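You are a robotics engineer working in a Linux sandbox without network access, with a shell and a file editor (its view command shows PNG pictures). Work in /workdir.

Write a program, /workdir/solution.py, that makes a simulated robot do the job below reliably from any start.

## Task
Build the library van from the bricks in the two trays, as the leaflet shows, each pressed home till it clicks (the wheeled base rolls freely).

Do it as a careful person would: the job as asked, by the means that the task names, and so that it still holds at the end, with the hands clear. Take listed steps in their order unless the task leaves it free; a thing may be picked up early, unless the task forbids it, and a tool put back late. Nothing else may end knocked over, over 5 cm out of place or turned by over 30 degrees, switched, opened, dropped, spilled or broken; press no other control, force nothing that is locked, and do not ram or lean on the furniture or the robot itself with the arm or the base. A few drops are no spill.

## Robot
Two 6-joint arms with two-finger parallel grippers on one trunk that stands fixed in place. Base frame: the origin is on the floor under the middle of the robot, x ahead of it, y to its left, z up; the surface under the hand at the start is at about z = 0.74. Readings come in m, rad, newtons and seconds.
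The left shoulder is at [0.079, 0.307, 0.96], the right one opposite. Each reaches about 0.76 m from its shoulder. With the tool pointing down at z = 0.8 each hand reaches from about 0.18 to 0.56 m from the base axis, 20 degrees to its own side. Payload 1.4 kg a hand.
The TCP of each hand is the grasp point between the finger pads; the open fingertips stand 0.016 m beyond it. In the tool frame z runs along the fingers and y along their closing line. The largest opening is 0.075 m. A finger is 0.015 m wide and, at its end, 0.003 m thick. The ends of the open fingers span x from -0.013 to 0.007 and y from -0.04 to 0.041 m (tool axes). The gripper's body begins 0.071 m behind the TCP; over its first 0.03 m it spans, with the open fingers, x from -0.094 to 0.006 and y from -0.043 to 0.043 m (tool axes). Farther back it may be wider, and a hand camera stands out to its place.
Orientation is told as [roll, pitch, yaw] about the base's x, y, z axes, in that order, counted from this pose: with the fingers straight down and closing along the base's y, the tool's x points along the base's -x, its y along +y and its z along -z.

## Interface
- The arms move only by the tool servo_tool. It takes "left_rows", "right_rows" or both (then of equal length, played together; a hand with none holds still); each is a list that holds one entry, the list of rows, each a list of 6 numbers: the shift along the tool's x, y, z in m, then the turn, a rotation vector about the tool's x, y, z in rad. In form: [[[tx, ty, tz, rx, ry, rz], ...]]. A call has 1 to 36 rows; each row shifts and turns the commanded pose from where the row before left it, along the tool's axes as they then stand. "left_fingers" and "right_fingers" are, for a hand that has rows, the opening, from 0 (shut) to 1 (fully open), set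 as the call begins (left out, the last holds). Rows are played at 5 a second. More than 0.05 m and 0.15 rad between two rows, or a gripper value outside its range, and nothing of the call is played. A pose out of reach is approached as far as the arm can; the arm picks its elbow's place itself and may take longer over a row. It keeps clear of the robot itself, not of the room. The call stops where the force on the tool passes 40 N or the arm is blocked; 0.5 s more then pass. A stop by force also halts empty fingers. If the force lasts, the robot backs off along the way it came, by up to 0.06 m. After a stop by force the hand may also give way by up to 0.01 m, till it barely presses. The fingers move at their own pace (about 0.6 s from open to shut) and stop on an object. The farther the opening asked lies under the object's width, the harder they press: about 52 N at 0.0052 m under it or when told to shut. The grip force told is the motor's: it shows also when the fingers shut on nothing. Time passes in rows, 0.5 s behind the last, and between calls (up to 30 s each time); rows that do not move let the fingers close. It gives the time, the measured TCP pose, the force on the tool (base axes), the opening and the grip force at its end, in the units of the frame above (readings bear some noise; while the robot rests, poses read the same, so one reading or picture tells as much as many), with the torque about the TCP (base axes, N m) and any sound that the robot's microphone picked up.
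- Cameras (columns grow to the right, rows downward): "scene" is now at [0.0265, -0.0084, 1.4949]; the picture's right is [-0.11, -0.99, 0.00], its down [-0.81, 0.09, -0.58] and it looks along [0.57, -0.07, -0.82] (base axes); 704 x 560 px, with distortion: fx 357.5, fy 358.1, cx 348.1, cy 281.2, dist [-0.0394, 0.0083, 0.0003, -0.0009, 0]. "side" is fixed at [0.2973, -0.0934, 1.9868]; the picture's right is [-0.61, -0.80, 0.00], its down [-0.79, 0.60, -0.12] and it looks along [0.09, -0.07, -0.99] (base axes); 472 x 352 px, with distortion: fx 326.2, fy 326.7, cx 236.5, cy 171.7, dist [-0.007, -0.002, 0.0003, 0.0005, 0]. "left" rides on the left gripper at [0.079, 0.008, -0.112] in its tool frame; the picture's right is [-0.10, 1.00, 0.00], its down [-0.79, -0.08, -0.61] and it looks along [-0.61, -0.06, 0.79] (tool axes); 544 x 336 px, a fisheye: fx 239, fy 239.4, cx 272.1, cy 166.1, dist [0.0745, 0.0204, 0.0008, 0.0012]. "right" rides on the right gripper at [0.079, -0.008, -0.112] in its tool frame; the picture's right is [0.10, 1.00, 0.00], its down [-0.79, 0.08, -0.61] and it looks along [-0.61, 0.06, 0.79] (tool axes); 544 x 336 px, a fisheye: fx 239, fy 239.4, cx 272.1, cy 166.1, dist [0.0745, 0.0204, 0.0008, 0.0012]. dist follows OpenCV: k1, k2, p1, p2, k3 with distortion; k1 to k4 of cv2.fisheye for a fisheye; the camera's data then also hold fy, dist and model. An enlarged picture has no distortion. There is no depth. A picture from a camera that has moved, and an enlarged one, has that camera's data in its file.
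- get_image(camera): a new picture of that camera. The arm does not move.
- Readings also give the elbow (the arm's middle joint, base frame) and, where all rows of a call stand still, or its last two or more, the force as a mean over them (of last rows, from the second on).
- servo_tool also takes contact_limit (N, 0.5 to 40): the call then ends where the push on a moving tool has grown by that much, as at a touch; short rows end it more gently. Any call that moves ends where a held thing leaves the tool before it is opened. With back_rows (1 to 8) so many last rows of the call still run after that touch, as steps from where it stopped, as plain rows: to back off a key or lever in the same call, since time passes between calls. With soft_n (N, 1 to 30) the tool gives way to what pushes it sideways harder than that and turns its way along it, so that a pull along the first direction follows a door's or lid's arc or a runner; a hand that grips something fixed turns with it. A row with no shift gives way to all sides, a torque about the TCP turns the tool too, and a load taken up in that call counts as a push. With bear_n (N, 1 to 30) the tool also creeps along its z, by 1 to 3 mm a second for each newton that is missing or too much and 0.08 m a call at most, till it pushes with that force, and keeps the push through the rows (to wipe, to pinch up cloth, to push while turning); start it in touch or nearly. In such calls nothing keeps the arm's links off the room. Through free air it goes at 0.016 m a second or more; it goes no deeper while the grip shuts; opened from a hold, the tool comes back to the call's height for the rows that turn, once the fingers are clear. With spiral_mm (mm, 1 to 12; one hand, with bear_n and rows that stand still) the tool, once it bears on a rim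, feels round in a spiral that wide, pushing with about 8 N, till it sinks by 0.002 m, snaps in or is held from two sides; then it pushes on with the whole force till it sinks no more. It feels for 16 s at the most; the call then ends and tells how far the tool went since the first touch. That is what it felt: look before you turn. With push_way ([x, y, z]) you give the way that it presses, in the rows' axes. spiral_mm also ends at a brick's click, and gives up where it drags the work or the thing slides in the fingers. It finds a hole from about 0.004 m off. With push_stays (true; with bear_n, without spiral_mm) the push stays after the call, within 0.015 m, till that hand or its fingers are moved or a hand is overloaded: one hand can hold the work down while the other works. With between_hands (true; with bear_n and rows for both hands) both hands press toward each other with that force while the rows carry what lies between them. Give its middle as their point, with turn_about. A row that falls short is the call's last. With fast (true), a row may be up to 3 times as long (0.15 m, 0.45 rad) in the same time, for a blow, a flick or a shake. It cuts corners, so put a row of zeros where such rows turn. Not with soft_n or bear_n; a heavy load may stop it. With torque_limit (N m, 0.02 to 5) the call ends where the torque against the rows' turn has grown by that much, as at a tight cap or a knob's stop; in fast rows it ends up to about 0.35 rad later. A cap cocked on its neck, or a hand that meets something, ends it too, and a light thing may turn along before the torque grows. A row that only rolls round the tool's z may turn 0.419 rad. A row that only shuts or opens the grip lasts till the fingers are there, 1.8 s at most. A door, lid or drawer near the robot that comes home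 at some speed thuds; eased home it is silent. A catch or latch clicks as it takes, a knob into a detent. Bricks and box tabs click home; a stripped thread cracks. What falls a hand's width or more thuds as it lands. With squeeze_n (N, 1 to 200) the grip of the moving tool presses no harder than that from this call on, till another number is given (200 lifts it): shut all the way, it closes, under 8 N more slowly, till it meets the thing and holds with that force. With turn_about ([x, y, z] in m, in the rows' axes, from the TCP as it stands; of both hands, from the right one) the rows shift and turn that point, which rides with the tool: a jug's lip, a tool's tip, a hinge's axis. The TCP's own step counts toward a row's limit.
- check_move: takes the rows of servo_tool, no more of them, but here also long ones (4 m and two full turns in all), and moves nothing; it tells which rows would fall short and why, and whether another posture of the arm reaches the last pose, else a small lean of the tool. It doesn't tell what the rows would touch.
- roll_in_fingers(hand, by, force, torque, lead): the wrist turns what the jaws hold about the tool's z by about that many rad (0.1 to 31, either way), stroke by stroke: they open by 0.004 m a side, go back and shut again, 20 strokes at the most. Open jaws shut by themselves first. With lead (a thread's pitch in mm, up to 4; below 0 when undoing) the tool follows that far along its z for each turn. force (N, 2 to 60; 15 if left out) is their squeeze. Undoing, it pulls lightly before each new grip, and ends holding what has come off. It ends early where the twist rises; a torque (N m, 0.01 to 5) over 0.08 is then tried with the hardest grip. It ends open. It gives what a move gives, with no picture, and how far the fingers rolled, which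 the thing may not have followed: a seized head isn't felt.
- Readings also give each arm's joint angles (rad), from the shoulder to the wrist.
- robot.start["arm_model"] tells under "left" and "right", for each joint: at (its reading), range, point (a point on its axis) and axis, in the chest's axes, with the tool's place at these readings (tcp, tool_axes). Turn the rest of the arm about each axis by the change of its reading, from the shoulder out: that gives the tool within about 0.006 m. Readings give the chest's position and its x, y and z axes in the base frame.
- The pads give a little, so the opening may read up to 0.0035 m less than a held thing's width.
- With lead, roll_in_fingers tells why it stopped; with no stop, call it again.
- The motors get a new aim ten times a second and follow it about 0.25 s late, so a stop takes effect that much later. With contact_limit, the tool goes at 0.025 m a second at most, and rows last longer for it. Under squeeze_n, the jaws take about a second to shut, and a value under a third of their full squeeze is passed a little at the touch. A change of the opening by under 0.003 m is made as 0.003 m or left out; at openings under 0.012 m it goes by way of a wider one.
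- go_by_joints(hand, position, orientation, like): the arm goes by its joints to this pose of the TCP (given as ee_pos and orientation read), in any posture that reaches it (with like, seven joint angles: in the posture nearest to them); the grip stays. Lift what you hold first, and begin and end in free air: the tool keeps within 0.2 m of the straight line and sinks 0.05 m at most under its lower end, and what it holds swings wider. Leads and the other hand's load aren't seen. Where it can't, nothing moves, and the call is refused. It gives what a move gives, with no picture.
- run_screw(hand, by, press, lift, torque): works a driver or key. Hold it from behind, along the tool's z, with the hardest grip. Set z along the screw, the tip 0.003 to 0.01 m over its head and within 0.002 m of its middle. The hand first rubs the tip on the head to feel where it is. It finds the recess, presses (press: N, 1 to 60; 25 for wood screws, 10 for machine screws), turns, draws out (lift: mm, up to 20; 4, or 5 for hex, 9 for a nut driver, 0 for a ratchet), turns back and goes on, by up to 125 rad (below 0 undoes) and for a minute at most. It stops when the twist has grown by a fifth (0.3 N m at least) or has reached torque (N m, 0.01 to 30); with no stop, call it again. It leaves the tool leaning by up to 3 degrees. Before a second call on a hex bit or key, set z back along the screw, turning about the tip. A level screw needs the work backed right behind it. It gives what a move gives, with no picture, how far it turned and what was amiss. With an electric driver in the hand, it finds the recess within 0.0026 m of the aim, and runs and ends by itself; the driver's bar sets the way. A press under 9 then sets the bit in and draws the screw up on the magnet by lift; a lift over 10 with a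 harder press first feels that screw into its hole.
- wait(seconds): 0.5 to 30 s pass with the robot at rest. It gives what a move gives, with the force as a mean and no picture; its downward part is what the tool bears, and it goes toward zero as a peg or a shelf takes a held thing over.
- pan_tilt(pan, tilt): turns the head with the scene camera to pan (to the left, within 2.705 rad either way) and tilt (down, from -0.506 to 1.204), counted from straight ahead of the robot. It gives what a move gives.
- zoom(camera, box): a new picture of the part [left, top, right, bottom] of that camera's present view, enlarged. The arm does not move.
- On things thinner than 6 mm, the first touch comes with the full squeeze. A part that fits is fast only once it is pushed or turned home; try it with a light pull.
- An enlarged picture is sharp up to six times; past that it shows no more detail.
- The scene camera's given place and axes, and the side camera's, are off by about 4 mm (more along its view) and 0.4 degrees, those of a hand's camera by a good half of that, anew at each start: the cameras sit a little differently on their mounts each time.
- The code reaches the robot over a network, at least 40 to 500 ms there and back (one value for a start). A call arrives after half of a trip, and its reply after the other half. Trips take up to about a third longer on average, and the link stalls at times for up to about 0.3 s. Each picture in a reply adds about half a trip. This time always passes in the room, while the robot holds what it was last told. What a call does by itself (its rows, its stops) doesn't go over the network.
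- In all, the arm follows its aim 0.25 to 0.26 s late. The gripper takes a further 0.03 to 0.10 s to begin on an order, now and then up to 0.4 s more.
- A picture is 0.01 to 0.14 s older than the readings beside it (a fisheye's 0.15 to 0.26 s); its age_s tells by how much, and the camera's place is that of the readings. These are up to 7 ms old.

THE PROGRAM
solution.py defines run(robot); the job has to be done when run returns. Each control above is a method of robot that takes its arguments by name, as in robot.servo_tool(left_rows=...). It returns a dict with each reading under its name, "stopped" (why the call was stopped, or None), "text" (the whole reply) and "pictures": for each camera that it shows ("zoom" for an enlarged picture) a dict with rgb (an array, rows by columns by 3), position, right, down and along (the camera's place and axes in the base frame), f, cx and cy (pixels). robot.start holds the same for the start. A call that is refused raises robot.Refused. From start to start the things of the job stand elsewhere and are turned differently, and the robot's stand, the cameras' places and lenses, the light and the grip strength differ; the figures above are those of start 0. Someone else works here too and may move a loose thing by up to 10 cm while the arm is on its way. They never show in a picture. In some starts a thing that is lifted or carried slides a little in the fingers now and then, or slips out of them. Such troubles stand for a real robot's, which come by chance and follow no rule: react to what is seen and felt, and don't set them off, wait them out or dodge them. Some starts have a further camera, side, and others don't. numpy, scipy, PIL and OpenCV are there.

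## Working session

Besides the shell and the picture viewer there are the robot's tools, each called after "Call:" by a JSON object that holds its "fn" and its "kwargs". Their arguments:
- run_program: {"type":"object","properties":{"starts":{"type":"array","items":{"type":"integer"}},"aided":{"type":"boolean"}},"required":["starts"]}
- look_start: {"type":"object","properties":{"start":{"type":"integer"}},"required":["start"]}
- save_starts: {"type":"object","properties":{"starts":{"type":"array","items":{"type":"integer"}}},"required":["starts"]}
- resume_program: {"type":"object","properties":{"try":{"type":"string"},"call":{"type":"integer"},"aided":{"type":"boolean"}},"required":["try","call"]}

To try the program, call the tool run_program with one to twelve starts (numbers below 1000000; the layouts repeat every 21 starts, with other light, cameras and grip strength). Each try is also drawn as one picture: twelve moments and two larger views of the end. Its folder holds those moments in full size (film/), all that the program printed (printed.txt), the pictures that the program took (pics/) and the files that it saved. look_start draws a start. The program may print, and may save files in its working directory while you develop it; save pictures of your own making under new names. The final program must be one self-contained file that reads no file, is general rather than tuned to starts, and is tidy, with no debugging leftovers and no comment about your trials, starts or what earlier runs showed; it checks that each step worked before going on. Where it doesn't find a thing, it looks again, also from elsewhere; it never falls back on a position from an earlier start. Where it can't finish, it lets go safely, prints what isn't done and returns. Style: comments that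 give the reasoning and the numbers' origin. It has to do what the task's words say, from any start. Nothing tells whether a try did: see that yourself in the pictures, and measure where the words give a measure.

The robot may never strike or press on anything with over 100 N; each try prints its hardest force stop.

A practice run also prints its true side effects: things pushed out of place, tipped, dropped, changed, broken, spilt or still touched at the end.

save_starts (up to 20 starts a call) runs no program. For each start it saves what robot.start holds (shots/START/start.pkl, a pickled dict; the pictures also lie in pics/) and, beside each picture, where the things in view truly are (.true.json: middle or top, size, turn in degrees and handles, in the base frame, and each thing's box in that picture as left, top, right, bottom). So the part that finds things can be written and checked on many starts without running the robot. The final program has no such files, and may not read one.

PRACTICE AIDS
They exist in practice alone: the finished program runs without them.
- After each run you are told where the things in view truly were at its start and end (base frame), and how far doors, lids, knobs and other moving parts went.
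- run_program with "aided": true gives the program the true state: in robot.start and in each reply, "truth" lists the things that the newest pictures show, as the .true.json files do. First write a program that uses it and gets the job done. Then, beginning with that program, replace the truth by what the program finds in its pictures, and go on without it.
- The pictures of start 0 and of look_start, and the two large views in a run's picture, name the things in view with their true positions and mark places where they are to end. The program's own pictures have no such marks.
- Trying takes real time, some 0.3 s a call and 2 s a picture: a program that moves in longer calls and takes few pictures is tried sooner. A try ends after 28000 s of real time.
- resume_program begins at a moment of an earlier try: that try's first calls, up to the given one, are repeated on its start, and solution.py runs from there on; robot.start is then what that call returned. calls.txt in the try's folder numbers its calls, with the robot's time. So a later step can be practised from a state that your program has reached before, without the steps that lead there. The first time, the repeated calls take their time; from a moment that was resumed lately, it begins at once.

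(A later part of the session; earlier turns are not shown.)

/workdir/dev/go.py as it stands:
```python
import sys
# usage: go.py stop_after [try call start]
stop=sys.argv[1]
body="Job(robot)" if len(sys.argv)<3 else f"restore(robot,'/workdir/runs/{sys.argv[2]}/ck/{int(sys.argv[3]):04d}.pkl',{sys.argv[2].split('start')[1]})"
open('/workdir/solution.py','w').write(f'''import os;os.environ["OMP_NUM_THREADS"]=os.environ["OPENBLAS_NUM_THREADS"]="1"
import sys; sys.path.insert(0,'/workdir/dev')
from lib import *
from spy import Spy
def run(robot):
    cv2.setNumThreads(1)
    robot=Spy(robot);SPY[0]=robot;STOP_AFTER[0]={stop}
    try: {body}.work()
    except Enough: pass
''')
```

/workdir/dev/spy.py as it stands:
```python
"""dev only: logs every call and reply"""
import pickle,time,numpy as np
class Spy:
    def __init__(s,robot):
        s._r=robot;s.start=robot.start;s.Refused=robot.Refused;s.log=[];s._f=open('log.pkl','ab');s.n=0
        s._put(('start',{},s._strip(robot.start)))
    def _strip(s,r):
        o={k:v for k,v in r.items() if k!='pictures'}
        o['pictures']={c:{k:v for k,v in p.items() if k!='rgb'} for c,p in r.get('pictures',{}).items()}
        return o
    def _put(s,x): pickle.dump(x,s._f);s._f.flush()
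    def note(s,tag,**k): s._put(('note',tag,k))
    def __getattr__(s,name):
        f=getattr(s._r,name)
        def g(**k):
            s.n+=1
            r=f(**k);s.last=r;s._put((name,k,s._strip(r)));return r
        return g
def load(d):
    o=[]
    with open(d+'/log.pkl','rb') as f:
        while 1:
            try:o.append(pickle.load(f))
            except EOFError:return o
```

```bash
cd /workdir && cat src/60_work.py src/90_run.py
```

```text
# ---------------------------------------------------------------------------
# Handling single parts
# ---------------------------------------------------------------------------

PARKED = np.array([-0.5, -0.1, 1.62, 1.3, 1.57, 0])     # either arm; clear of the head's view
FIRST_LOOK, LAST_LOOK = 0.055, 0.026    # how far behind its grip the tool stands when it looks
WIDEST_LOOK = 0.04                      # a part that is farther from its place is left to the scene camera
LEAST_ROOM = 2.5 * MM                   # beside a finger: the arm stops within about 1.5 mm


class Bench:
    """The table with what is on it, and the two hands that work there."""

    def __init__(self, robot):
        self.robot = robot
        self.sounds = []                        # a brick clicks as it latches, and pops if it comes loose again
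        self.hands = [Hand(robot, name, self.sounds) for name in ("left", "right")]
        self.failures = []                      # (hand, tool's pose) of the grips that have gone wrong
        self.furniture, self.van, self.parts, self.mounted = None, None, [], []

    def obstacles(self, *ignored, loose=True):
        solids = self.furniture.solids
        for part in self.parts:
            if part not in ignored and (loose or part is self.van):
                solids += (part.shape.solids if part is self.van else part.shape.box).moved(part.frame)
        return Obstacles(solids)

    @staticmethod
    def raised(hand, joints, height):
        """Joint angles that hold the tool as these do, but at least that high and, if need be, nearer."""
        tool = hand.tool_at(joints)
        inward = (hand.link.points[0] - tool[:3, 3]) * (1, 1, 0)
        tool = shift(z=max(0, TABLE + height - tool[2, 3])) @ tool
        lifted = hand.joints_for(np.array([shift(*inward * share) @ tool for share in np.arange(0, 0.5, 0.03)]))
        reached = hand.link.slack(lifted) > 0.01
        return lifted[reached.argmax()] if reached.any() else joints - (0, 2 * height, 0, 0, 0, 0)

    @staticmethod
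    def way_room(hand, path, openings, obstacles):
        room, load = np.inf, box_points(hand.held.shape.box.hulls[0], 0.008) if hand.held else None
        for joints in path:
            tool = hand.tool_at(joints)
            room = min(room, tool[2, 3] - FINGERTIP - TABLE, *(obstacles.room(tool, opening) for opening in openings))
            if hand.held:
                points = apply(tool @ hand.hold, load)
                room = min(room, obstacles.distance(points).min(), points[:, 2].min() - TABLE)
        return room

    def travel(self, hand, goal, fingers=None):
        """Go to these joint angles by the lowest of a few ways that keeps clear."""
        for other in self.hands:
            if other is not hand and np.abs(goal - PARKED).max() > 0.05:
                self.park(other)
        start, obstacles = hand.joints, self.obstacles(hand.held)
        openings = {round(opening, 3) for opening in (hand.opening, fingers) if opening is not None}
        enough = min(0.018, 0.8 * self.way_room(hand, [start, goal], openings, obstacles))
        routes = [[]] + [[self.raised(hand, start, height), self.raised(hand, goal, height)]
                         for height in (0.09, 0.12, 0.16, 0.2)]
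        routes.append([routes[-1][0], np.r_[(start[0] + goal[0]) / 2, PARKED[1:5], (start[5] + goal[5]) / 2],
                       routes[-1][1]])
        ways = []
        for stations in routes:
            path = joint_path(start, *stations, goal)
            fine = np.linspace(np.array([start] + path[:-1]), np.array(path), 3)[1:].reshape(-1, 6)
            ways.append((self.way_room(hand, fine, openings, obstacles), path))
            if ways[-1][0] >= enough:
                break
        room, path = max(ways, key=lambda way: way[0])
        note("travel", hand=hand.name, route=len(ways), room=room * 1e3)
        hand.follow(path, fingers)

    def park(self, hand):
        if np.abs(hand.joints - PARKED).max() > 0.05:
            if self.furniture is None:
                hand.follow(joint_path(hand.joints, PARKED))
            else:
                self.travel(hand, PARKED)

    def screens(self, hand, target):
        """All that may hide the target from the hand's camera."""
        solids = hand.finger_screens()
        for part in self.parts:
            if part not in (target, hand.held) and np.linalg.norm(part.middle - target.middle) < 0.13:
                solids += part.shape.bodies.moved(part.frame)
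        if hand.held not in (None, target):
            solids += hand.held.shape.solids.moved(hand.tool @ hand.hold)
        return solids

    def locate(self, hand, part, reach):
        """Find a part near its last place in a close-up, and note where it is."""
        rough = len(hand.sightings) < 2     # the hand's errors are still unknown
        reach = max(reach, 0.025 * rough)
        picture = hand.look(apply(part.frame, part.shape.corners), reach)
        screens = self.screens(hand, part)
        spread = [0.01] * 3 + [0.1] * 3 if rough or part.perched else lying_spread(0.005, 0.005, 0.02, 0.1)
        fit = fit_near(picture, part.shape, part.frame, reach, spread, screens)
        if part is self.van or reach > 8 * MM:      # the van may have rolled at any time
            fit = in_right_row(picture, part.shape, fit, spread, screens)
        if part is not self.van and reach > 8 * MM and fit.score < 0.42:
            # A fair fit scores more. The part may have been turned or, less likely, lie on another side.
            others = [refine(picture, part.shape, other.frame, spread, 1.2 * MM, screens)
                      for other in self.matches_in(picture, part, part.middle, part.bottom, screens)[:3]]
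            fit = max([fit] + [other for other in others if other.score > 0.33],
                      key=lambda fit: evidence_of(fit) * (2 if part.shape.rest_at(fit.frame) == part.rest else 1))
        note("locate", hand=hand.name, part=str(part), score=fit.score, miss=inverse(part.frame) @ fit.frame,
             picture=picture, shapes=[(part.shape, fit.frame)], screens=screens, keep=(part.colour, part.kind, part.frame, reach, rough, screens.hulls, len(self.mounted)))
        if fit.score < (0.2 if part is self.van else 0.25) or not self.has_colour(picture, part, fit.frame, screens):
            if reach < WIDEST_LOOK:
                part.seen_as = None
                self.locate(hand, part, WIDEST_LOOK)
                return
            if part is not self.van:
                self.parts.remove(part)
            raise Trouble(f"the {part} is not where it was")
        if np.abs(fit.frame - part.frame)[:3, :3].max() > 0.3:
            part.frame, part.seen_as = fit.frame, None
            raise Rethink(f"the {part} lies otherwise than was thought")
        if part.perched:
            part.frame = fit.frame
            return
        moved = np.linalg.norm((fit.frame - part.frame)[:2, 3]) > (0.03 if rough else 0.012)
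        if part.seen_as is None or moved:
            vagueness = (0.03 if moved else 5 * MM,) * 2 + (1.0,)
            part.seen_as = (self.furniture.settled(part.shape, part.frame), vagueness, object())
        part.frame = hand.learn(fit.frame, part is self.van, *part.seen_as)

    @staticmethod
    def colour_in(picture, colour):
        return colour_mask(colour, *hue_saturation_value(picture.smooth, np.percentile(picture.smooth, 80)), True)

    def has_colour(self, picture, part, frame, screens):
        """Whether what lies there has the part's colour; the one-by-two bricks differ in nothing else."""
        if part.colour not in HUES:
            return True
        inside = silhouette(picture, part.shape.bodies.moved(frame))
        return (inside & (self.colour_in(picture, part.colour) | silhouette(picture, screens))).sum() > inside.sum() / 3

    def matches_in(self, picture, part, point, height, screens):
        """How the part may lie, on any side, near a point on that level; the likeliest first."""
        pixel = picture.project(np.r_[point[:2], height + 0.01])[0]
        matches = matches_near(picture, self.colour_in(picture, part.colour), part.on_each_side(),
                               pixel, 0.025, lambda _: height, screens)
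        return sorted((match for match in matches if not match.overlaps(self.van)), key=lambda match: -match.evidence)

    @staticmethod
    def opening_for(tool, width, obstacles):
        """The opening that leaves the fingers most room on both sides, and that room."""
        best = (-1, 0)
        for gap in (7 * MM, 4.5 * MM, 3 * MM):
            opening = min(FULL_OPENING, width + 2 * gap)
            room = obstacles.room(tool, opening)
            if room > 0:
                room = min(room, *(obstacles.room(tool @ shift(z=-back), opening) for back in (0.02, 0.045)))
            best = max(best, (min(room, (opening - width) / 2), opening))
            if room > gap:
                break
        return best[::-1]

    def pick(self, hand, part, grip):
        note("PICK", hand=hand.name, part=str(part), cost=grip.cost, reach=float(hand.link.reach(part.middle)))
        self.travel(hand, hand.joints_for(part.frame @ grip.tool @ shift(z=-FIRST_LOOK)), FULL_OPENING)
        self.locate(hand, part, 0.015)
        opening, room = self.opening_for(part.frame @ grip.tool, grip.width, self.obstacles(part))
        self.failures.append((hand, part.frame @ grip.tool))
        if room < LEAST_ROOM - MM or hand.slack(part.frame @ grip.tool) < 0.03:
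            raise Rethink(f"the {part} has to be taken in another way")
        for attempt in range(6):
            tool = part.frame @ grip.tool
            hand.poise(tool @ shift(z=-LAST_LOOK), tool, opening)
            self.locate(hand, part, 5 * MM)
            miss = twist_of(inverse(part.frame @ grip.tool) @ hand.tool)
            note("  above", miss=pose_of(miss), room=room * 1e3)
            if np.abs(miss[:2]).max() < (1.2 + 0.3 * attempt) * MM:
                break
        # Down along the tool, with the joints that have no part in that left alone.
        tool = part.frame @ grip.tool
        low = apply(tool, (0, 0, FINGERTIP))[2] < part.bottom + 3 * MM
        hand.glide(hand.tool @ shift(z=MM * low - miss[2]), step=0.006, free=not low)
        for attempt in range(4):
            miss = (inverse(tool) @ hand.tool)[:3, 3]
            note("  at grip", miss=inverse(tool) @ hand.tool, force=hand.force)
            if (np.abs(miss) < np.array([3, 4, 2.5]) * MM + 0.7 * attempt * MM).all():
                break
            if miss[2] < -6 * MM and np.linalg.norm(hand.force) > 10:
                raise Trouble(f"the fingers have met something on their way to the {part}")
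            hand.glide(tool, step=0.002, free=not low)
        else:
            raise Trouble(f"the {hand.name} hand does not get to the {part}")
        hand.set_fingers(0)
        note("  shut", miss=inverse(tool) @ hand.tool, force=hand.force, opening=hand.opening)
        width = np.ptp(part.shape.bodies.hulls[0], axis=0)[np.abs(grip.tool[:3, 1]).argmax()]
        if not width - 6 * MM < hand.opening < grip.width + 6 * MM:
            raise Trouble(f"the fingers have not shut on the {part}")
        hold, part.seen_as = inverse(hand.tool) @ part.frame, None
        hand.held, hand.hold, hand.taken_at = part, squared(hold, part.shape), hand.tool
        up = shift(z=0.03) @ hand.tool
        hand.glide(up if hand.slack(up) > 0.01 else hand.tool @ shift(z=-0.04))
        self.check_hold(hand, hold)
        self.failures.pop()

    @staticmethod
    def fit_held(hand, picture, screens, *other_holds):
        """Search for the part in the fingers. Between the pads it can only slide and tip."""
        shape, tool = hand.held.shape, hand.tool
        middle = apply(hand.hold, shape.middle)
        sight = unit((middle - hand.mount[:3, 3]) * (1, 0, 1))
        tipped = [shift(*middle + sight * depth * MM) @ spin(y=tip * DEG) @ shift(*-middle) @ hand.hold
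                  for depth in (-10, -5, 0, 5, 10) for tip in (-20, -10, 0, 10, 20)]
        # Seen from the side, a brick looks much the same when it is tipped, so what is expected counts for more.
        guesses = [(1.15, tool @ hold) for hold in (hand.hold, *other_holds)] + [
            (1, match) for _, match in search(picture, shape, list(tool @ tipped), 0.012, screens, lying=False)[:4]]
        spread = [0.004] * 3 + [0.06] * 3
        _, fit = max(((weight, refine(picture, shape, guess, spread, 3 * MM, screens)) for weight, guess in guesses),
                     key=lambda pair: pair[0] * pair[1].score * pair[1].count)
        return refine(picture, shape, fit.frame, spread, 1.2 * MM, screens)

    def check_hold(self, hand, *other_holds):
        """See how the part sits in the fingers."""
        part = hand.held
        part.frame = hand.tool @ hand.hold
        picture, screens = hand.look(apply(part.frame, part.shape.corners), 8 * MM), self.screens(hand, part)
        fit = self.fit_held(hand, picture, screens, *other_holds)
        note("hold", score=fit.score, miss=inverse(hand.tool @ hand.hold) @ fit.frame, picture=picture, opening=hand.opening,
             shapes=[(part.shape, fit.frame)], screens=screens, hold=hand.hold, keep=(part.kind, hand.tool))
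        if fit.score < 0.2:
            raise Trouble(f"the {part} does not sit in the fingers as it should")
        hand.hold, hand.hold_score = inverse(hand.tool) @ fit.frame, fit.score

    def landing(self, hand, frame, planned):
        """The tool's pose that gives the held part that pose, though it may have slid or tipped since the plan
        was made. Without room for that, the part is set down as it hangs."""
        shape, tool = hand.held.shape, frame @ inverse(hand.hold)
        if hand.slack(tool) > 0.02 and self.obstacles(hand.held).room(tool, hand.opening) > MM:
            return tool
        return shape.set_on(apply(frame, shape.corners)[:, 2].min(), planned @ hand.hold) @ inverse(hand.hold)

    def put_down(self, hand, frame, planned):
        part, tool = hand.held, self.landing(hand, frame, planned)
        note("PUT", hand=hand.name, part=str(part), at=frame)
        above = shift(z=0.025) @ tool
        self.travel(hand, hand.joints_for(above if hand.slack(above) > 0 else tool @ shift(z=-0.035)))
        with contextlib.suppress(Trouble):      # what can't be made out is set down by feel
            self.check_hold(hand)
        tool = self.landing(hand, frame, planned)
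        # The aim lies 3 mm under the surface, as the height is only known that well.
        hand.glide(shift(z=-3 * MM) @ tool, step=0.005, free=False)
        note("  down", miss=inverse(tool) @ hand.tool, force=hand.force)
        part.frame = self.furniture.settled(part.shape, hand.tool @ hand.hold)
        self.let_go(hand, self.opening_for(hand.tool, hand.opening, self.obstacles(part))[0])
        self.locate(hand, part, 9 * MM)

    @staticmethod
    def let_go(hand, opening):
        hand.held = None
        hand.set_fingers(opening)
        hand.glide(hand.tool @ shift(z=-0.045))


# ---------------------------------------------------------------------------
# The job
# ---------------------------------------------------------------------------

class Job(Builder):
    """Follows the leaflet, and starts over from what it sees whenever a step goes wrong."""

    def open_slots(self):
        """What is still to be mounted, in order: from the rear, and from the builder's side.

        So each part has its neighbours on one side or in one corner only. What stands
        behind the rear axle comes last, as pressing on it needs studs of the same height ahead.
        """
        side = 0 if self.builder is None else apply(inverse(self.van.frame), self.builder.link.points[0])[1]
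        return [slot for step in LEAFLET
                for slot in sorted(step, key=lambda slot: (slot.u <= -3, slot.u, -side * slot.v))
                if slot not in self.mounted]

    def missing(self):
        """Models of the parts that are still needed and have not been found."""
        counts = collections.Counter((slot.colour, slot.kind) for slot in self.open_slots())
        counts.subtract((part.colour, part.kind) for part in self.parts)
        return [Part(*name) for name in counts.elements()]

    def parts_for(self, slot):
        return [part for part in self.parts if (part.colour, part.kind) == (slot.colour, slot.kind)]

    def survey(self):
        """Find the van and all loose parts with the scene camera."""
        for hand in self.hands:
            self.park(hand)
        self.hands[0].read(self.robot.pan_tilt(pan=0, tilt=1.0))
        if self.furniture is None:
            self.furniture = Furniture(self.robot.get_image(camera="scene")["pictures"]["scene"])
        tiles = [self.robot.zoom(camera="scene", box=[x, y, x + 190, y + 151])["pictures"]["zoom"]
                 for x in (20, 180, 340, 500) for y in (150, 270)]
        view = Overview(Picture(stitch(tiles, self.furniture.work_space())), self.furniture)
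        vans = view.find([Part("black", "base", shape=self.van and self.van.shape)])
        if not vans:
            raise Trouble("the van is not to be seen")
        # What lies on the van can't be told from it in this view.
        self.van, self.parts = vans[0], vans + [part for part in self.parts if part.perched and part is not self.van]
        self.parts += view.find(self.missing())
        note("SURVEY", missing=[str(p) for p in self.missing()], lying=[str(p) for p in self.parts if p.rest],
             picture=view.picture, shapes=[(part.shape, part.frame) for part in self.parts])

    def look_from_above(self, hand, spot):
        """Hold the camera 0.3 m over a spot, best on its far side, where the head does not see."""
        views = [(yaw, pose(pointing(yaw * DEG, tilt * DEG), (*spot, TABLE)) @ shift(x=-0.03, z=-0.2))
                 for yaw in range(0, 360, 30) for tilt in (0, 25, -25)]
        _, tool = max(views, key=lambda view: min(hand.slack(view[1]), 0.15) - abs(view[0] - 180) / 3000)
        self.travel(hand, hand.joints_for(tool), FULL_OPENING)

    def search_table(self):
        """Look for what is missing with the hands' cameras: around the van first, then all over the table."""
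        for hand in sorted(self.hands, key=lambda hand: hand is not self.builder):
            side = np.sign(hand.link.points[0, 1])
            for spot in [self.van.middle[:2]] + [(x, side * y) for y in (0.12, 0.4) for x in (0.36, 0.56)]:
                self.look_from_above(hand, spot)
                if len(hand.sightings) < 2:
                    self.locate(hand, self.van, 0.025)
                view = Overview(hand.look(np.array([(*spot, TABLE)]), 0.2), self.furniture, self.parts)
                self.parts += view.find(self.missing())
                note("SEARCH", missing=[str(p) for p in self.missing()], picture=view.picture,
                     shapes=[(part.shape, part.frame) for part in self.parts])
                if not self.missing():
                    return

    def seek_on_van(self, hand, part):
        """See whether a part that has slipped out over the van has come to lie on it."""
        van = self.van
        if van.shape.box.distance(apply(inverse(van.frame), [(*part.middle[:2], TABLE + 0.02)]))[0] > 0.01:
            return
        self.locate(hand, van, 0.012)
        picture = hand.look(np.array([part.middle]), 0.07)
        screens = hand.finger_screens()
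        matches = [match for height in np.unique(van.shape.studs[:, 2].round(4)) + van.frame[2, 3] + TOUCH
                   for match in self.matches_in(picture, part, part.middle, height, screens)]
        best = max(matches, key=lambda match: match.evidence, default=None)
        note("SEEK", evidence=[round(m.evidence) for m in matches[:12]], picture=picture,
             shapes=[(best.shape, best.frame)] if best else [])
        if best and best.evidence > 15:
            self.parts.append(best)

    def recover(self):
        """Get the hands empty and clear of the table."""
        for hand in self.hands:
            part = hand.held
            if part and hand.opening > NOTHING_HELD:
                hand.glide(shift(z=0.03) @ hand.tool)
                self.set_aside(hand)
            elif part:
                part.frame = hand.tool @ hand.hold
                self.let_go(hand, 0.03)
                if part is not self.van:
                    self.parts.remove(part)
                    hand.set_fingers(FULL_OPENING)
                    self.seek_on_van(hand, part)
            elif hand.tool[2, 3] < TABLE + 0.2:
                self.let_go(hand, hand.opening + 0.01)

    def listen(self):
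        """A part under strain can pop out of its latch some 15 s later, so the last ones get time for that."""
        self.park(self.builder)
        self.builder.read(self.robot.wait(seconds=30))
        return self.unlatched() <= 0

    def step(self):
        """The next move; True once there is nothing more to do."""
        if self.builder is None:
            for hand in self.hands:
                if not hand.find_own_fingers():     # the table is a better background than the room
                    self.look_from_above(hand, (0.45, hand.link.points[0, 1]))
                    hand.find_own_fingers()
            self.choose_site()
        if self.prepare_site():
            return False
        if self.sounds or self.unlatched():
            self.latch()
            return False
        if not self.open_slots():
            return self.listen()
        slot = self.open_slots()[0]
        if not self.parts_for(slot):
            self.search_table()
        if not self.parts_for(slot):
            raise Trouble(f"no {slot.colour} {slot.kind} is to be seen")
        self.advance(slot, self.parts_for(slot))
        return False

    def work(self):
        troubles, moves, known, done = 0, 0, self.van is not None, False
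        while not done and troubles < 6 and moves < (30 if self.open_slots() else 6):
            checkpoint(self)
            mounted, moves = len(self.mounted), moves + 1
            try:
                if not known:
                    self.recover()
                    self.survey()
                    known = True
                done = self.step()
            except Exception as trouble:    # also a refused call, or a fit that breaks down on a poor picture
                note("TROUBLE", what=str(trouble) if isinstance(trouble, Trouble) else __import__("traceback").format_exc())
                print(f"Starting the step anew: {trouble}.")
                if not isinstance(trouble, Rethink) or any(hand.held for hand in self.hands):
                    troubles, known = troubles + 1, False
            if len(self.mounted) > mounted:
                troubles = moves = 0
        self.finish()

    def finish(self):
        """Leave the hands empty and clear, and tell what is not done."""
        for _ in range(3):
                self.recover()
                for hand in self.hands:
                    self.park(hand)
                break
        for slot in self.open_slots():
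            print(f"Not done: the {slot} is not mounted.")
        if self.unlatched() + self.loose > 0:
            print(f"Not done: {self.unlatched() + self.loose} of the mounted parts have not clicked.")


def run(robot):
    Job(robot).work()
```

```bash
cd /workdir && ls runs/033_start108/ck; python dev/go.py 3 033_start108 86; cat solution.py
```

```text
0000.pkl
0030.pkl
0049.pkl
0086.pkl
import os;os.environ["OMP_NUM_THREADS"]=os.environ["OPENBLAS_NUM_THREADS"]="1"
import sys; sys.path.insert(0,'/workdir/dev')
from lib import *
from spy import Spy
def run(robot):
    cv2.setNumThreads(1)
    robot=Spy(robot);SPY[0]=robot;STOP_AFTER[0]=3
    try: restore(robot,'/workdir/runs/033_start108/ck/0086.pkl',108).work()
    except Enough: pass
```

Call:
{"fn": "resume_program", "kwargs": {"try": "033_start108", "call": 86}}

```text
start 108: the program ran to its end; ended at 379 s after 110 calls; force stops 0; side effects: none; picture: runs/034_start108/film.png
truly, at the start (base frame, m): black wheeled base middle [0.51, 0.001, 0.758], turned -91.0 degrees; teal two-by-four brick middle [0.285, -0.397, 0.752], turned -103.0 degrees; teal two-by-four brick middle [0.576, -0.271, 0.758], turned 135.0 degrees; teal two-by-four brick middle [0.382, -0.026, 0.752], turned 30.0 degrees; teal two-by-four sloped brick middle [0.495, -0.118, 0.752], turned 162.0 degrees; red one-by-two brick middle [0.573, 0.391, 0.758], turned -9.0 degrees; yellow one-by-two brick middle [0.51, 0.373, 0.758], turned -24.0 degrees; blue one-by-two brick middle [0.617, 0.083, 0.752], turned 75.0 degrees; green one-by-two brick middle [0.387, 0.041, 0.752], turned 15.0 degrees; purple one-by-two brick middle [0.575, -0.423, 0.758], turned -24.0 degrees; orange one-by-two brick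 middle [0.341, 0.36, 0.758], turned -35.0 degrees; white one-by-two window frame middle [0.313, -0.005, 0.761], turned 120.0 degrees; white one-by-two window frame middle [0.28, -0.173, 0.761], turned -123.0 degrees; white one-by-four window frame middle [0.609, -0.068, 0.761], turned -17.0 degrees; white one-by-four window frame middle [0.468, -0.313, 0.767], turned -58.0 degrees; teal two-by-four building plate middle [0.544, 0.492, 0.745], turned -149.0 degrees
truly, at the end (base frame, m): black wheeled base middle [0.352, -0.132, 0.758], turned -57.0 degrees; teal two-by-four brick middle [0.383, -0.15, 0.784], turned -57.0 degrees; teal two-by-four brick middle [0.343, -0.118, 0.784], turned -147.0 degrees; teal two-by-four brick middle [0.356, -0.167, 0.784], turned -57.0 degrees; teal two-by-four sloped brick middle [0.495, -0.118, 0.752], turned 162.0 degrees; red one-by-two brick middle [0.573, 0.391, 0.758], turned -9.0 degrees; yellow one-by-two brick middle [0.51, 0.373, 0.758], turned -24.0 degrees; blue one-by-two brick middle [0.617, 0.083, 0.752], turned 75.0 degrees; green one-by-two brick middle [0.387, 0.041, 0.752], turned 15.0 degrees; purple one-by-two brick middle [0.575, -0.423, 0.758], turned -24.0 degrees; orange one-by-two brick middle [0.341, 0.36, 0.758], turned -35.0 degrees; white one-by-two window frame middle [0.313, -0.005, 0.761], turned 120.0 degrees; white one-by-two window frame middle [0.28, -0.173, 0.761], turned -123.0 degrees; white one-by-four window frame middle [0.609, -0.068, 0.761], turned -17.0 degrees; white one-by-four window frame middle [0.468, -0.313, 0.767], turned -58.0 degrees; teal two-by-four building plate middle [0.544, 0.492, 0.745], turned -149.0 degrees
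```

```bash
cd /workdir && cut -c1-220 runs/034_start108/notes.txt | grep -v "land at" | tail -90; cat runs/034_start108/printed.txt
```

```text
86 ck real=96 cpu=0 mounted=1
86 PICK hand=right part=teal brick 2x4 cost=0.15 reach=0.239
86 travel hand=right route=1 room=24.5
88 locate hand=right part=teal brick 2x4 score=0.691 miss=[-0.2 -9.5 -0.7 -0.3 -0.1 1.8]
90 locate hand=right part=teal brick 2x4 score=0.647 miss=[-1.1 0.1 0.2 0.0 0.0 -0.0]
90   above miss=[0.5 2.2 -25.5 -0.4 0.1 -0.2] room=5.7
92 locate hand=right part=teal brick 2x4 score=0.648 miss=[-0.0 0.7 -0.2 0.2 0.0 0.0]
92   above miss=[-0.3 0.2 -26.6 -0.3 -0.1 0.1] room=5.7
93   at grip miss=[-1.3 0.0 -0.7 -0.3 -0.1 0.1] force=[-0.1 -0.4 -0.1]
94   shut miss=[-1.3 0.0 -0.7 -0.3 -0.1 0.1] force=[0.1 -0.5 -0.3] opening=0.0626
96 hold score=0.607 miss=[-0.1 -1.2 0.0 -0.4 0.3 0.2] opening=0.0626 hold=[0.7 0.0 26.9 -127.2 -127.2 0.2]
96 MOUNT slot=teal brick 2x4 at (-2, -1)
96 travel hand=right route=2 room=22.4
98 hold score=0.564 miss=[0.0 0.1 0.1 0.0 -0.0 0.0] opening=0.0626 hold=[-0.5 -0.1 26.9 -127.5 -127.1 -0.6]
99 locate hand=right part=black base score=0.444 miss=[-1.0 -0.2 0.9 -0.1 0.2 -2.0]
101 measure seen=[1.1 -7.8 32.8 -1.8 -0.4 -1.2] scores=[0.576 0.499] van=[1.6 -0.4 0.6 -0.0 -0.1 0.2] force=[-2 -0.7 -1.1]
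103 measure seen=[3.3 -8.7 32.8 -2.0 -0.5 -1.0] scores=[0.585 0.52] van=[-0.6 0.6 0.0 0.1 -0.1 -0.1] force=[0.6 -0.2 -0.4]
105 measure seen=[3.2 -9.3 8.7 -2.0 -0.4 -1.1] scores=[0.575 0.53] van=[-0.0 -0.3 -0.1 -0.0 -0.0 -0.0] force=[0.8 0.5 0.9]
107 measure seen=[-0.8 -2.0 9.8 -0.3 0.6 0.2] scores=[0.536 0.566] van=[0.0 0.0 -0.1 -0.0 -0.0 -0.1] force=[-1.3 0.3 0.2]
109 measure seen=[0.0 -3.1 9.7 -0.5 0.4 0.2] scores=[0.558 0.566] van=[-0.2 -0.4 -0.2 -0.1 0.0 -0.0] force=[0.9 -0.2 -0.9]
111 measure seen=[-0.4 -3.6 9.6 -0.6 0.5 0.2] scores=[0.558 0.569] van=[0.1 0.6 0.2 0.1 -0.0 0.0] force=[-1.6 -0.3 -1.4]
113 measure seen=[-0.3 -3.3 9.7 -0.5 0.5 0.2] scores=[0.56 0.572] van=[-0.1 -0.4 -0.2 -0.0 0.1 -0.0] force=[-0.9 -0.7 -0.4]
115   press n=27 force=[-0.1 0 27.1]
116 measure seen=[-0.0 -0.1 0.1 0.7 0.1 0.1] scores=[0.562 0.567] van=[0.3 2.3 -3.0 0.3 0.1 0.1] force=[-0.1 0 27.1]
119 measure seen=[-0.1 -0.1 0.0 0.8 0.1 0.1] scores=[0.548 0.56] van=[-0.0 -0.8 1.6 -0.1 -0.0 0.0] force=[-0.7 -0.4 2.6]
119 SEATED spot=[-0.0266 -0.195] view=[0.00209 1]
122 locate hand=right part=black base score=0.452 miss=[-0.5 -0.3 0.9 0.0 0.4 0.0]
122 FINISH slot=teal brick 2x4 at (-2, -1) at=[0.0 0.0 39.5 127.3 127.3 0.0] opening=0.013
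122 travel hand=right route=1 room=22
124 locate hand=right part=black base score=0.455 miss=[0.7 -0.1 -0.2 -0.0 -0.2 -0.0]
124   over miss=[0.812 -1.77 -20.7]
126 locate hand=right part=black base score=0.443 miss=[0.1 -1.1 0.8 -0.3 0.1 0.1]
126   over miss=[0.0969 -2.07 -8.5]
128 locate hand=right part=black base score=0.448 miss=[0.3 0.4 0.3 0.1 -0.1 0.1]
128   over miss=[-1.46 0.0892 -10.5]
131 HEARD what=click
131   press n=27 force=[-1.5 -0.4 29.5]
134 LATCHED left=0
134 ck real=175 cpu=14 mounted=2
134 PICK hand=right part=teal brick 2x4 cost=0.833 reach=0.514
134 travel hand=right route=1 room=18.2
136 locate hand=right part=teal brick 2x4 score=0.551 miss=[1.3 -7.3 0.3 -0.5 -0.3 0.1]
138 locate hand=right part=teal brick 2x4 score=0.513 miss=[-2.4 2.9 -0.3 0.1 -0.0 -0.3]
138   above miss=[-1.3 3.9 -23.9 -0.3 0.2 -0.2] room=5.7
140 locate hand=right part=teal brick 2x4 score=0.519 miss=[0.8 -0.1 -0.3 -0.0 -0.2 0.1]
140   above miss=[-1.1 -0.6 -26.3 0.2 -0.3 -0.2] room=5.7
141   at grip miss=[-1.3 -0.8 -0.1 0.5 -0.3 -0.1] force=[-1.1 0.1 -0.3]
142   shut miss=[-1.2 -0.7 -0.2 0.5 -0.2 -0.1] force=[-4 1 0.6] opening=0.0626
144 hold score=0.403 miss=[0.0 -0.3 0.6 0.5 -0.4 0.2] opening=0.0626 hold=[6.9 -0.0 24.8 -113.3 -113.3 25.4]
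144 PUT hand=right part=teal brick 2x4 at=[412.0 -360.0 746.0 0.0 0.0 150.0]
144 travel hand=right route=2 room=18
146 hold score=0.407 miss=[0.0 0.0 0.1 -0.6 0.0 -0.0] opening=0.0626 hold=[6.4 0.0 24.4 -113.2 -113.1 26.3]
147   down miss=[0.3 1.6 -0.3 -0.3 -0.3 0.1] force=[-2.4 0.2 3.3]
150 locate hand=right part=teal brick 2x4 score=0.545 miss=[0.1 0.0 -0.7 0.0 -0.0 -0.1]
150 ck real=198 cpu=18 mounted=2
150 PICK hand=right part=teal brick 2x4 cost=0.15 reach=0.355
150 travel hand=right route=1 room=24.8
152 locate hand=right part=teal brick 2x4 score=0.631 miss=[-0.3 1.9 0.4 -0.2 0.1 -0.2]
154 locate hand=right part=teal brick 2x4 score=0.622 miss=[-0.2 -0.9 0.4 -0.0 0.0 0.2]
154   above miss=[0.5 -0.3 -26.8 0.2 0.1 0.1] room=5.7
155   at grip miss=[0.0 -1.6 -1.4 0.2 0.1 0.1] force=[1.3 0.1 0.2]
156   shut miss=[0.0 -1.6 -1.4 0.2 0.1 0.1] force=[1.7 -0.3 -0.4] opening=0.0626
158 hold score=0.562 miss=[-0.0 -0.1 -0.3 -0.3 -0.2 0.2] opening=0.0626 hold=[-0.8 -0.0 27.6 127.2 127.2 0.1]
158 MOUNT slot=teal brick 2x4 at (1, 0)
158 travel hand=right route=3 room=25
160 hold score=0.49 miss=[-0.1 0.1 0.1 0.2 0.2 -0.1] opening=0.0626 hold=[-0.9 -0.0 27.9 127.2 126.8 0.2]
161 locate hand=right part=black base score=0.531 miss=[0.8 -0.9 0.2 -0.3 -0.1 0.4]
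163 measure seen=[-5.1 -2.1 30.1 -0.7 1.6 0.4] scores=[0.513 0.454] van=[0.8 0.1 -0.2 0.2 -0.1 0.3] force=[0.1 -1.1 -0.3]
165 measure seen=[-8.5 -3.8 33.5 -0.9 2.1 0.9] scores=[0.516 0.471] van=[0.2 0.0 0.1 -0.0 0.0 0.0] force=[-0.5 -0.4 0.1]
167 measure seen=[-10.6 -4.0 9.0 -1.0 2.2 0.9] scores=[0.489 0.522] van=[-0.1 0.6 -0.6 0.1 -0.0 0.0] force=[1 1.2 0.6]
169 measure seen=[-2.6 -0.4 9.5 -0.0 0.6 0.1] scores=[0.484 0.504] van=[0.0 -0.8 -0.0 -0.2 0.0 0.0] force=[0.2 1.5 0.1]
171 measure seen=[-4.8 -0.8 9.5 -0.1 1.0 0.1] scores=[0.486 0.5] van=[-0.1 0.4 -0.0 0.1 0.0 -0.0] force=[-0.4 0.5 0.4]
173 measure seen=[-4.3 -0.7 9.5 -0.1 1.0 0.1] scores=[0.482 0.495] van=[-0.1 0.1 0.1 0.0 0.0 -0.0] force=[0.5 0.4 -1.2]
175 measure seen=[-3.8 -0.6 9.5 -0.1 0.9 0.1] scores=[0.483 0.499] van=[0.0 0.0 -0.0 0.0 -0.0 0.0] force=[1.1 1.1 -0.7]
177 measure seen=[-3.2 -0.5 9.5 -0.0 0.7 0.1] scores=[0.49 0.499] van=[0.1 0.2 0.0 0.0 -0.0 -0.0] force=[0.6 -0.6 -0.8]
179   press n=27 force=[-1.9 -0.2 26]
180 measure seen=[0.1 -0.2 0.3 0.3 -0.6 -0.0] scores=[0.466 0.459] van=[-0.7 4.4 -4.2 0.8 -0.2 0.1] force=[-1.9 -0.2 26]
183 measure seen=[0.1 -0.3 0.2 0.4 -0.5 -0.0] scores=[0.451 0.47] van=[-0.1 -3.5 3.1 -0.6 0.1 0.0] force=[-0.9 -0.7 3.6]
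183 SEATED spot=[-0.117 -0.0665] view=[0.00173 1]
186 locate hand=right part=black base score=0.47 miss=[0.2 -0.7 0.7 -0.2 0.1 -0.0]
186 FINISH slot=teal brick 2x4 at (1, 0) at=[0.0 0.0 39.5 127.3 127.3 0.0] opening=0.013
186 travel hand=right route=1 room=22
188 locate hand=right part=black base score=0.469 miss=[0.2 -0.3 1.4 -0.1 0.2 0.1]
188   over miss=[0.288 1.31 -21.1]
190 locate hand=right part=black base score=0.468 miss=[-0.7 0.3 -0.7 0.1 -0.3 -0.2]
190   over miss=[-0.0488 -0.507 -10.2]
193 HEARD what=click
193   press n=27 force=[-0.4 -0.7 27.4]
196 LATCHED left=0
196 ck real=272 cpu=30 mounted=3
```

```bash
cd /workdir && python dev/go.py 99 && rm -rf dev/src_v7 && cp -r src dev/src_v7 && df -h /workdir | tail -1 && du -sh runs
```

```text
/dev/vda        252G  9.7G   72G  12% /
8.1G	runs
```

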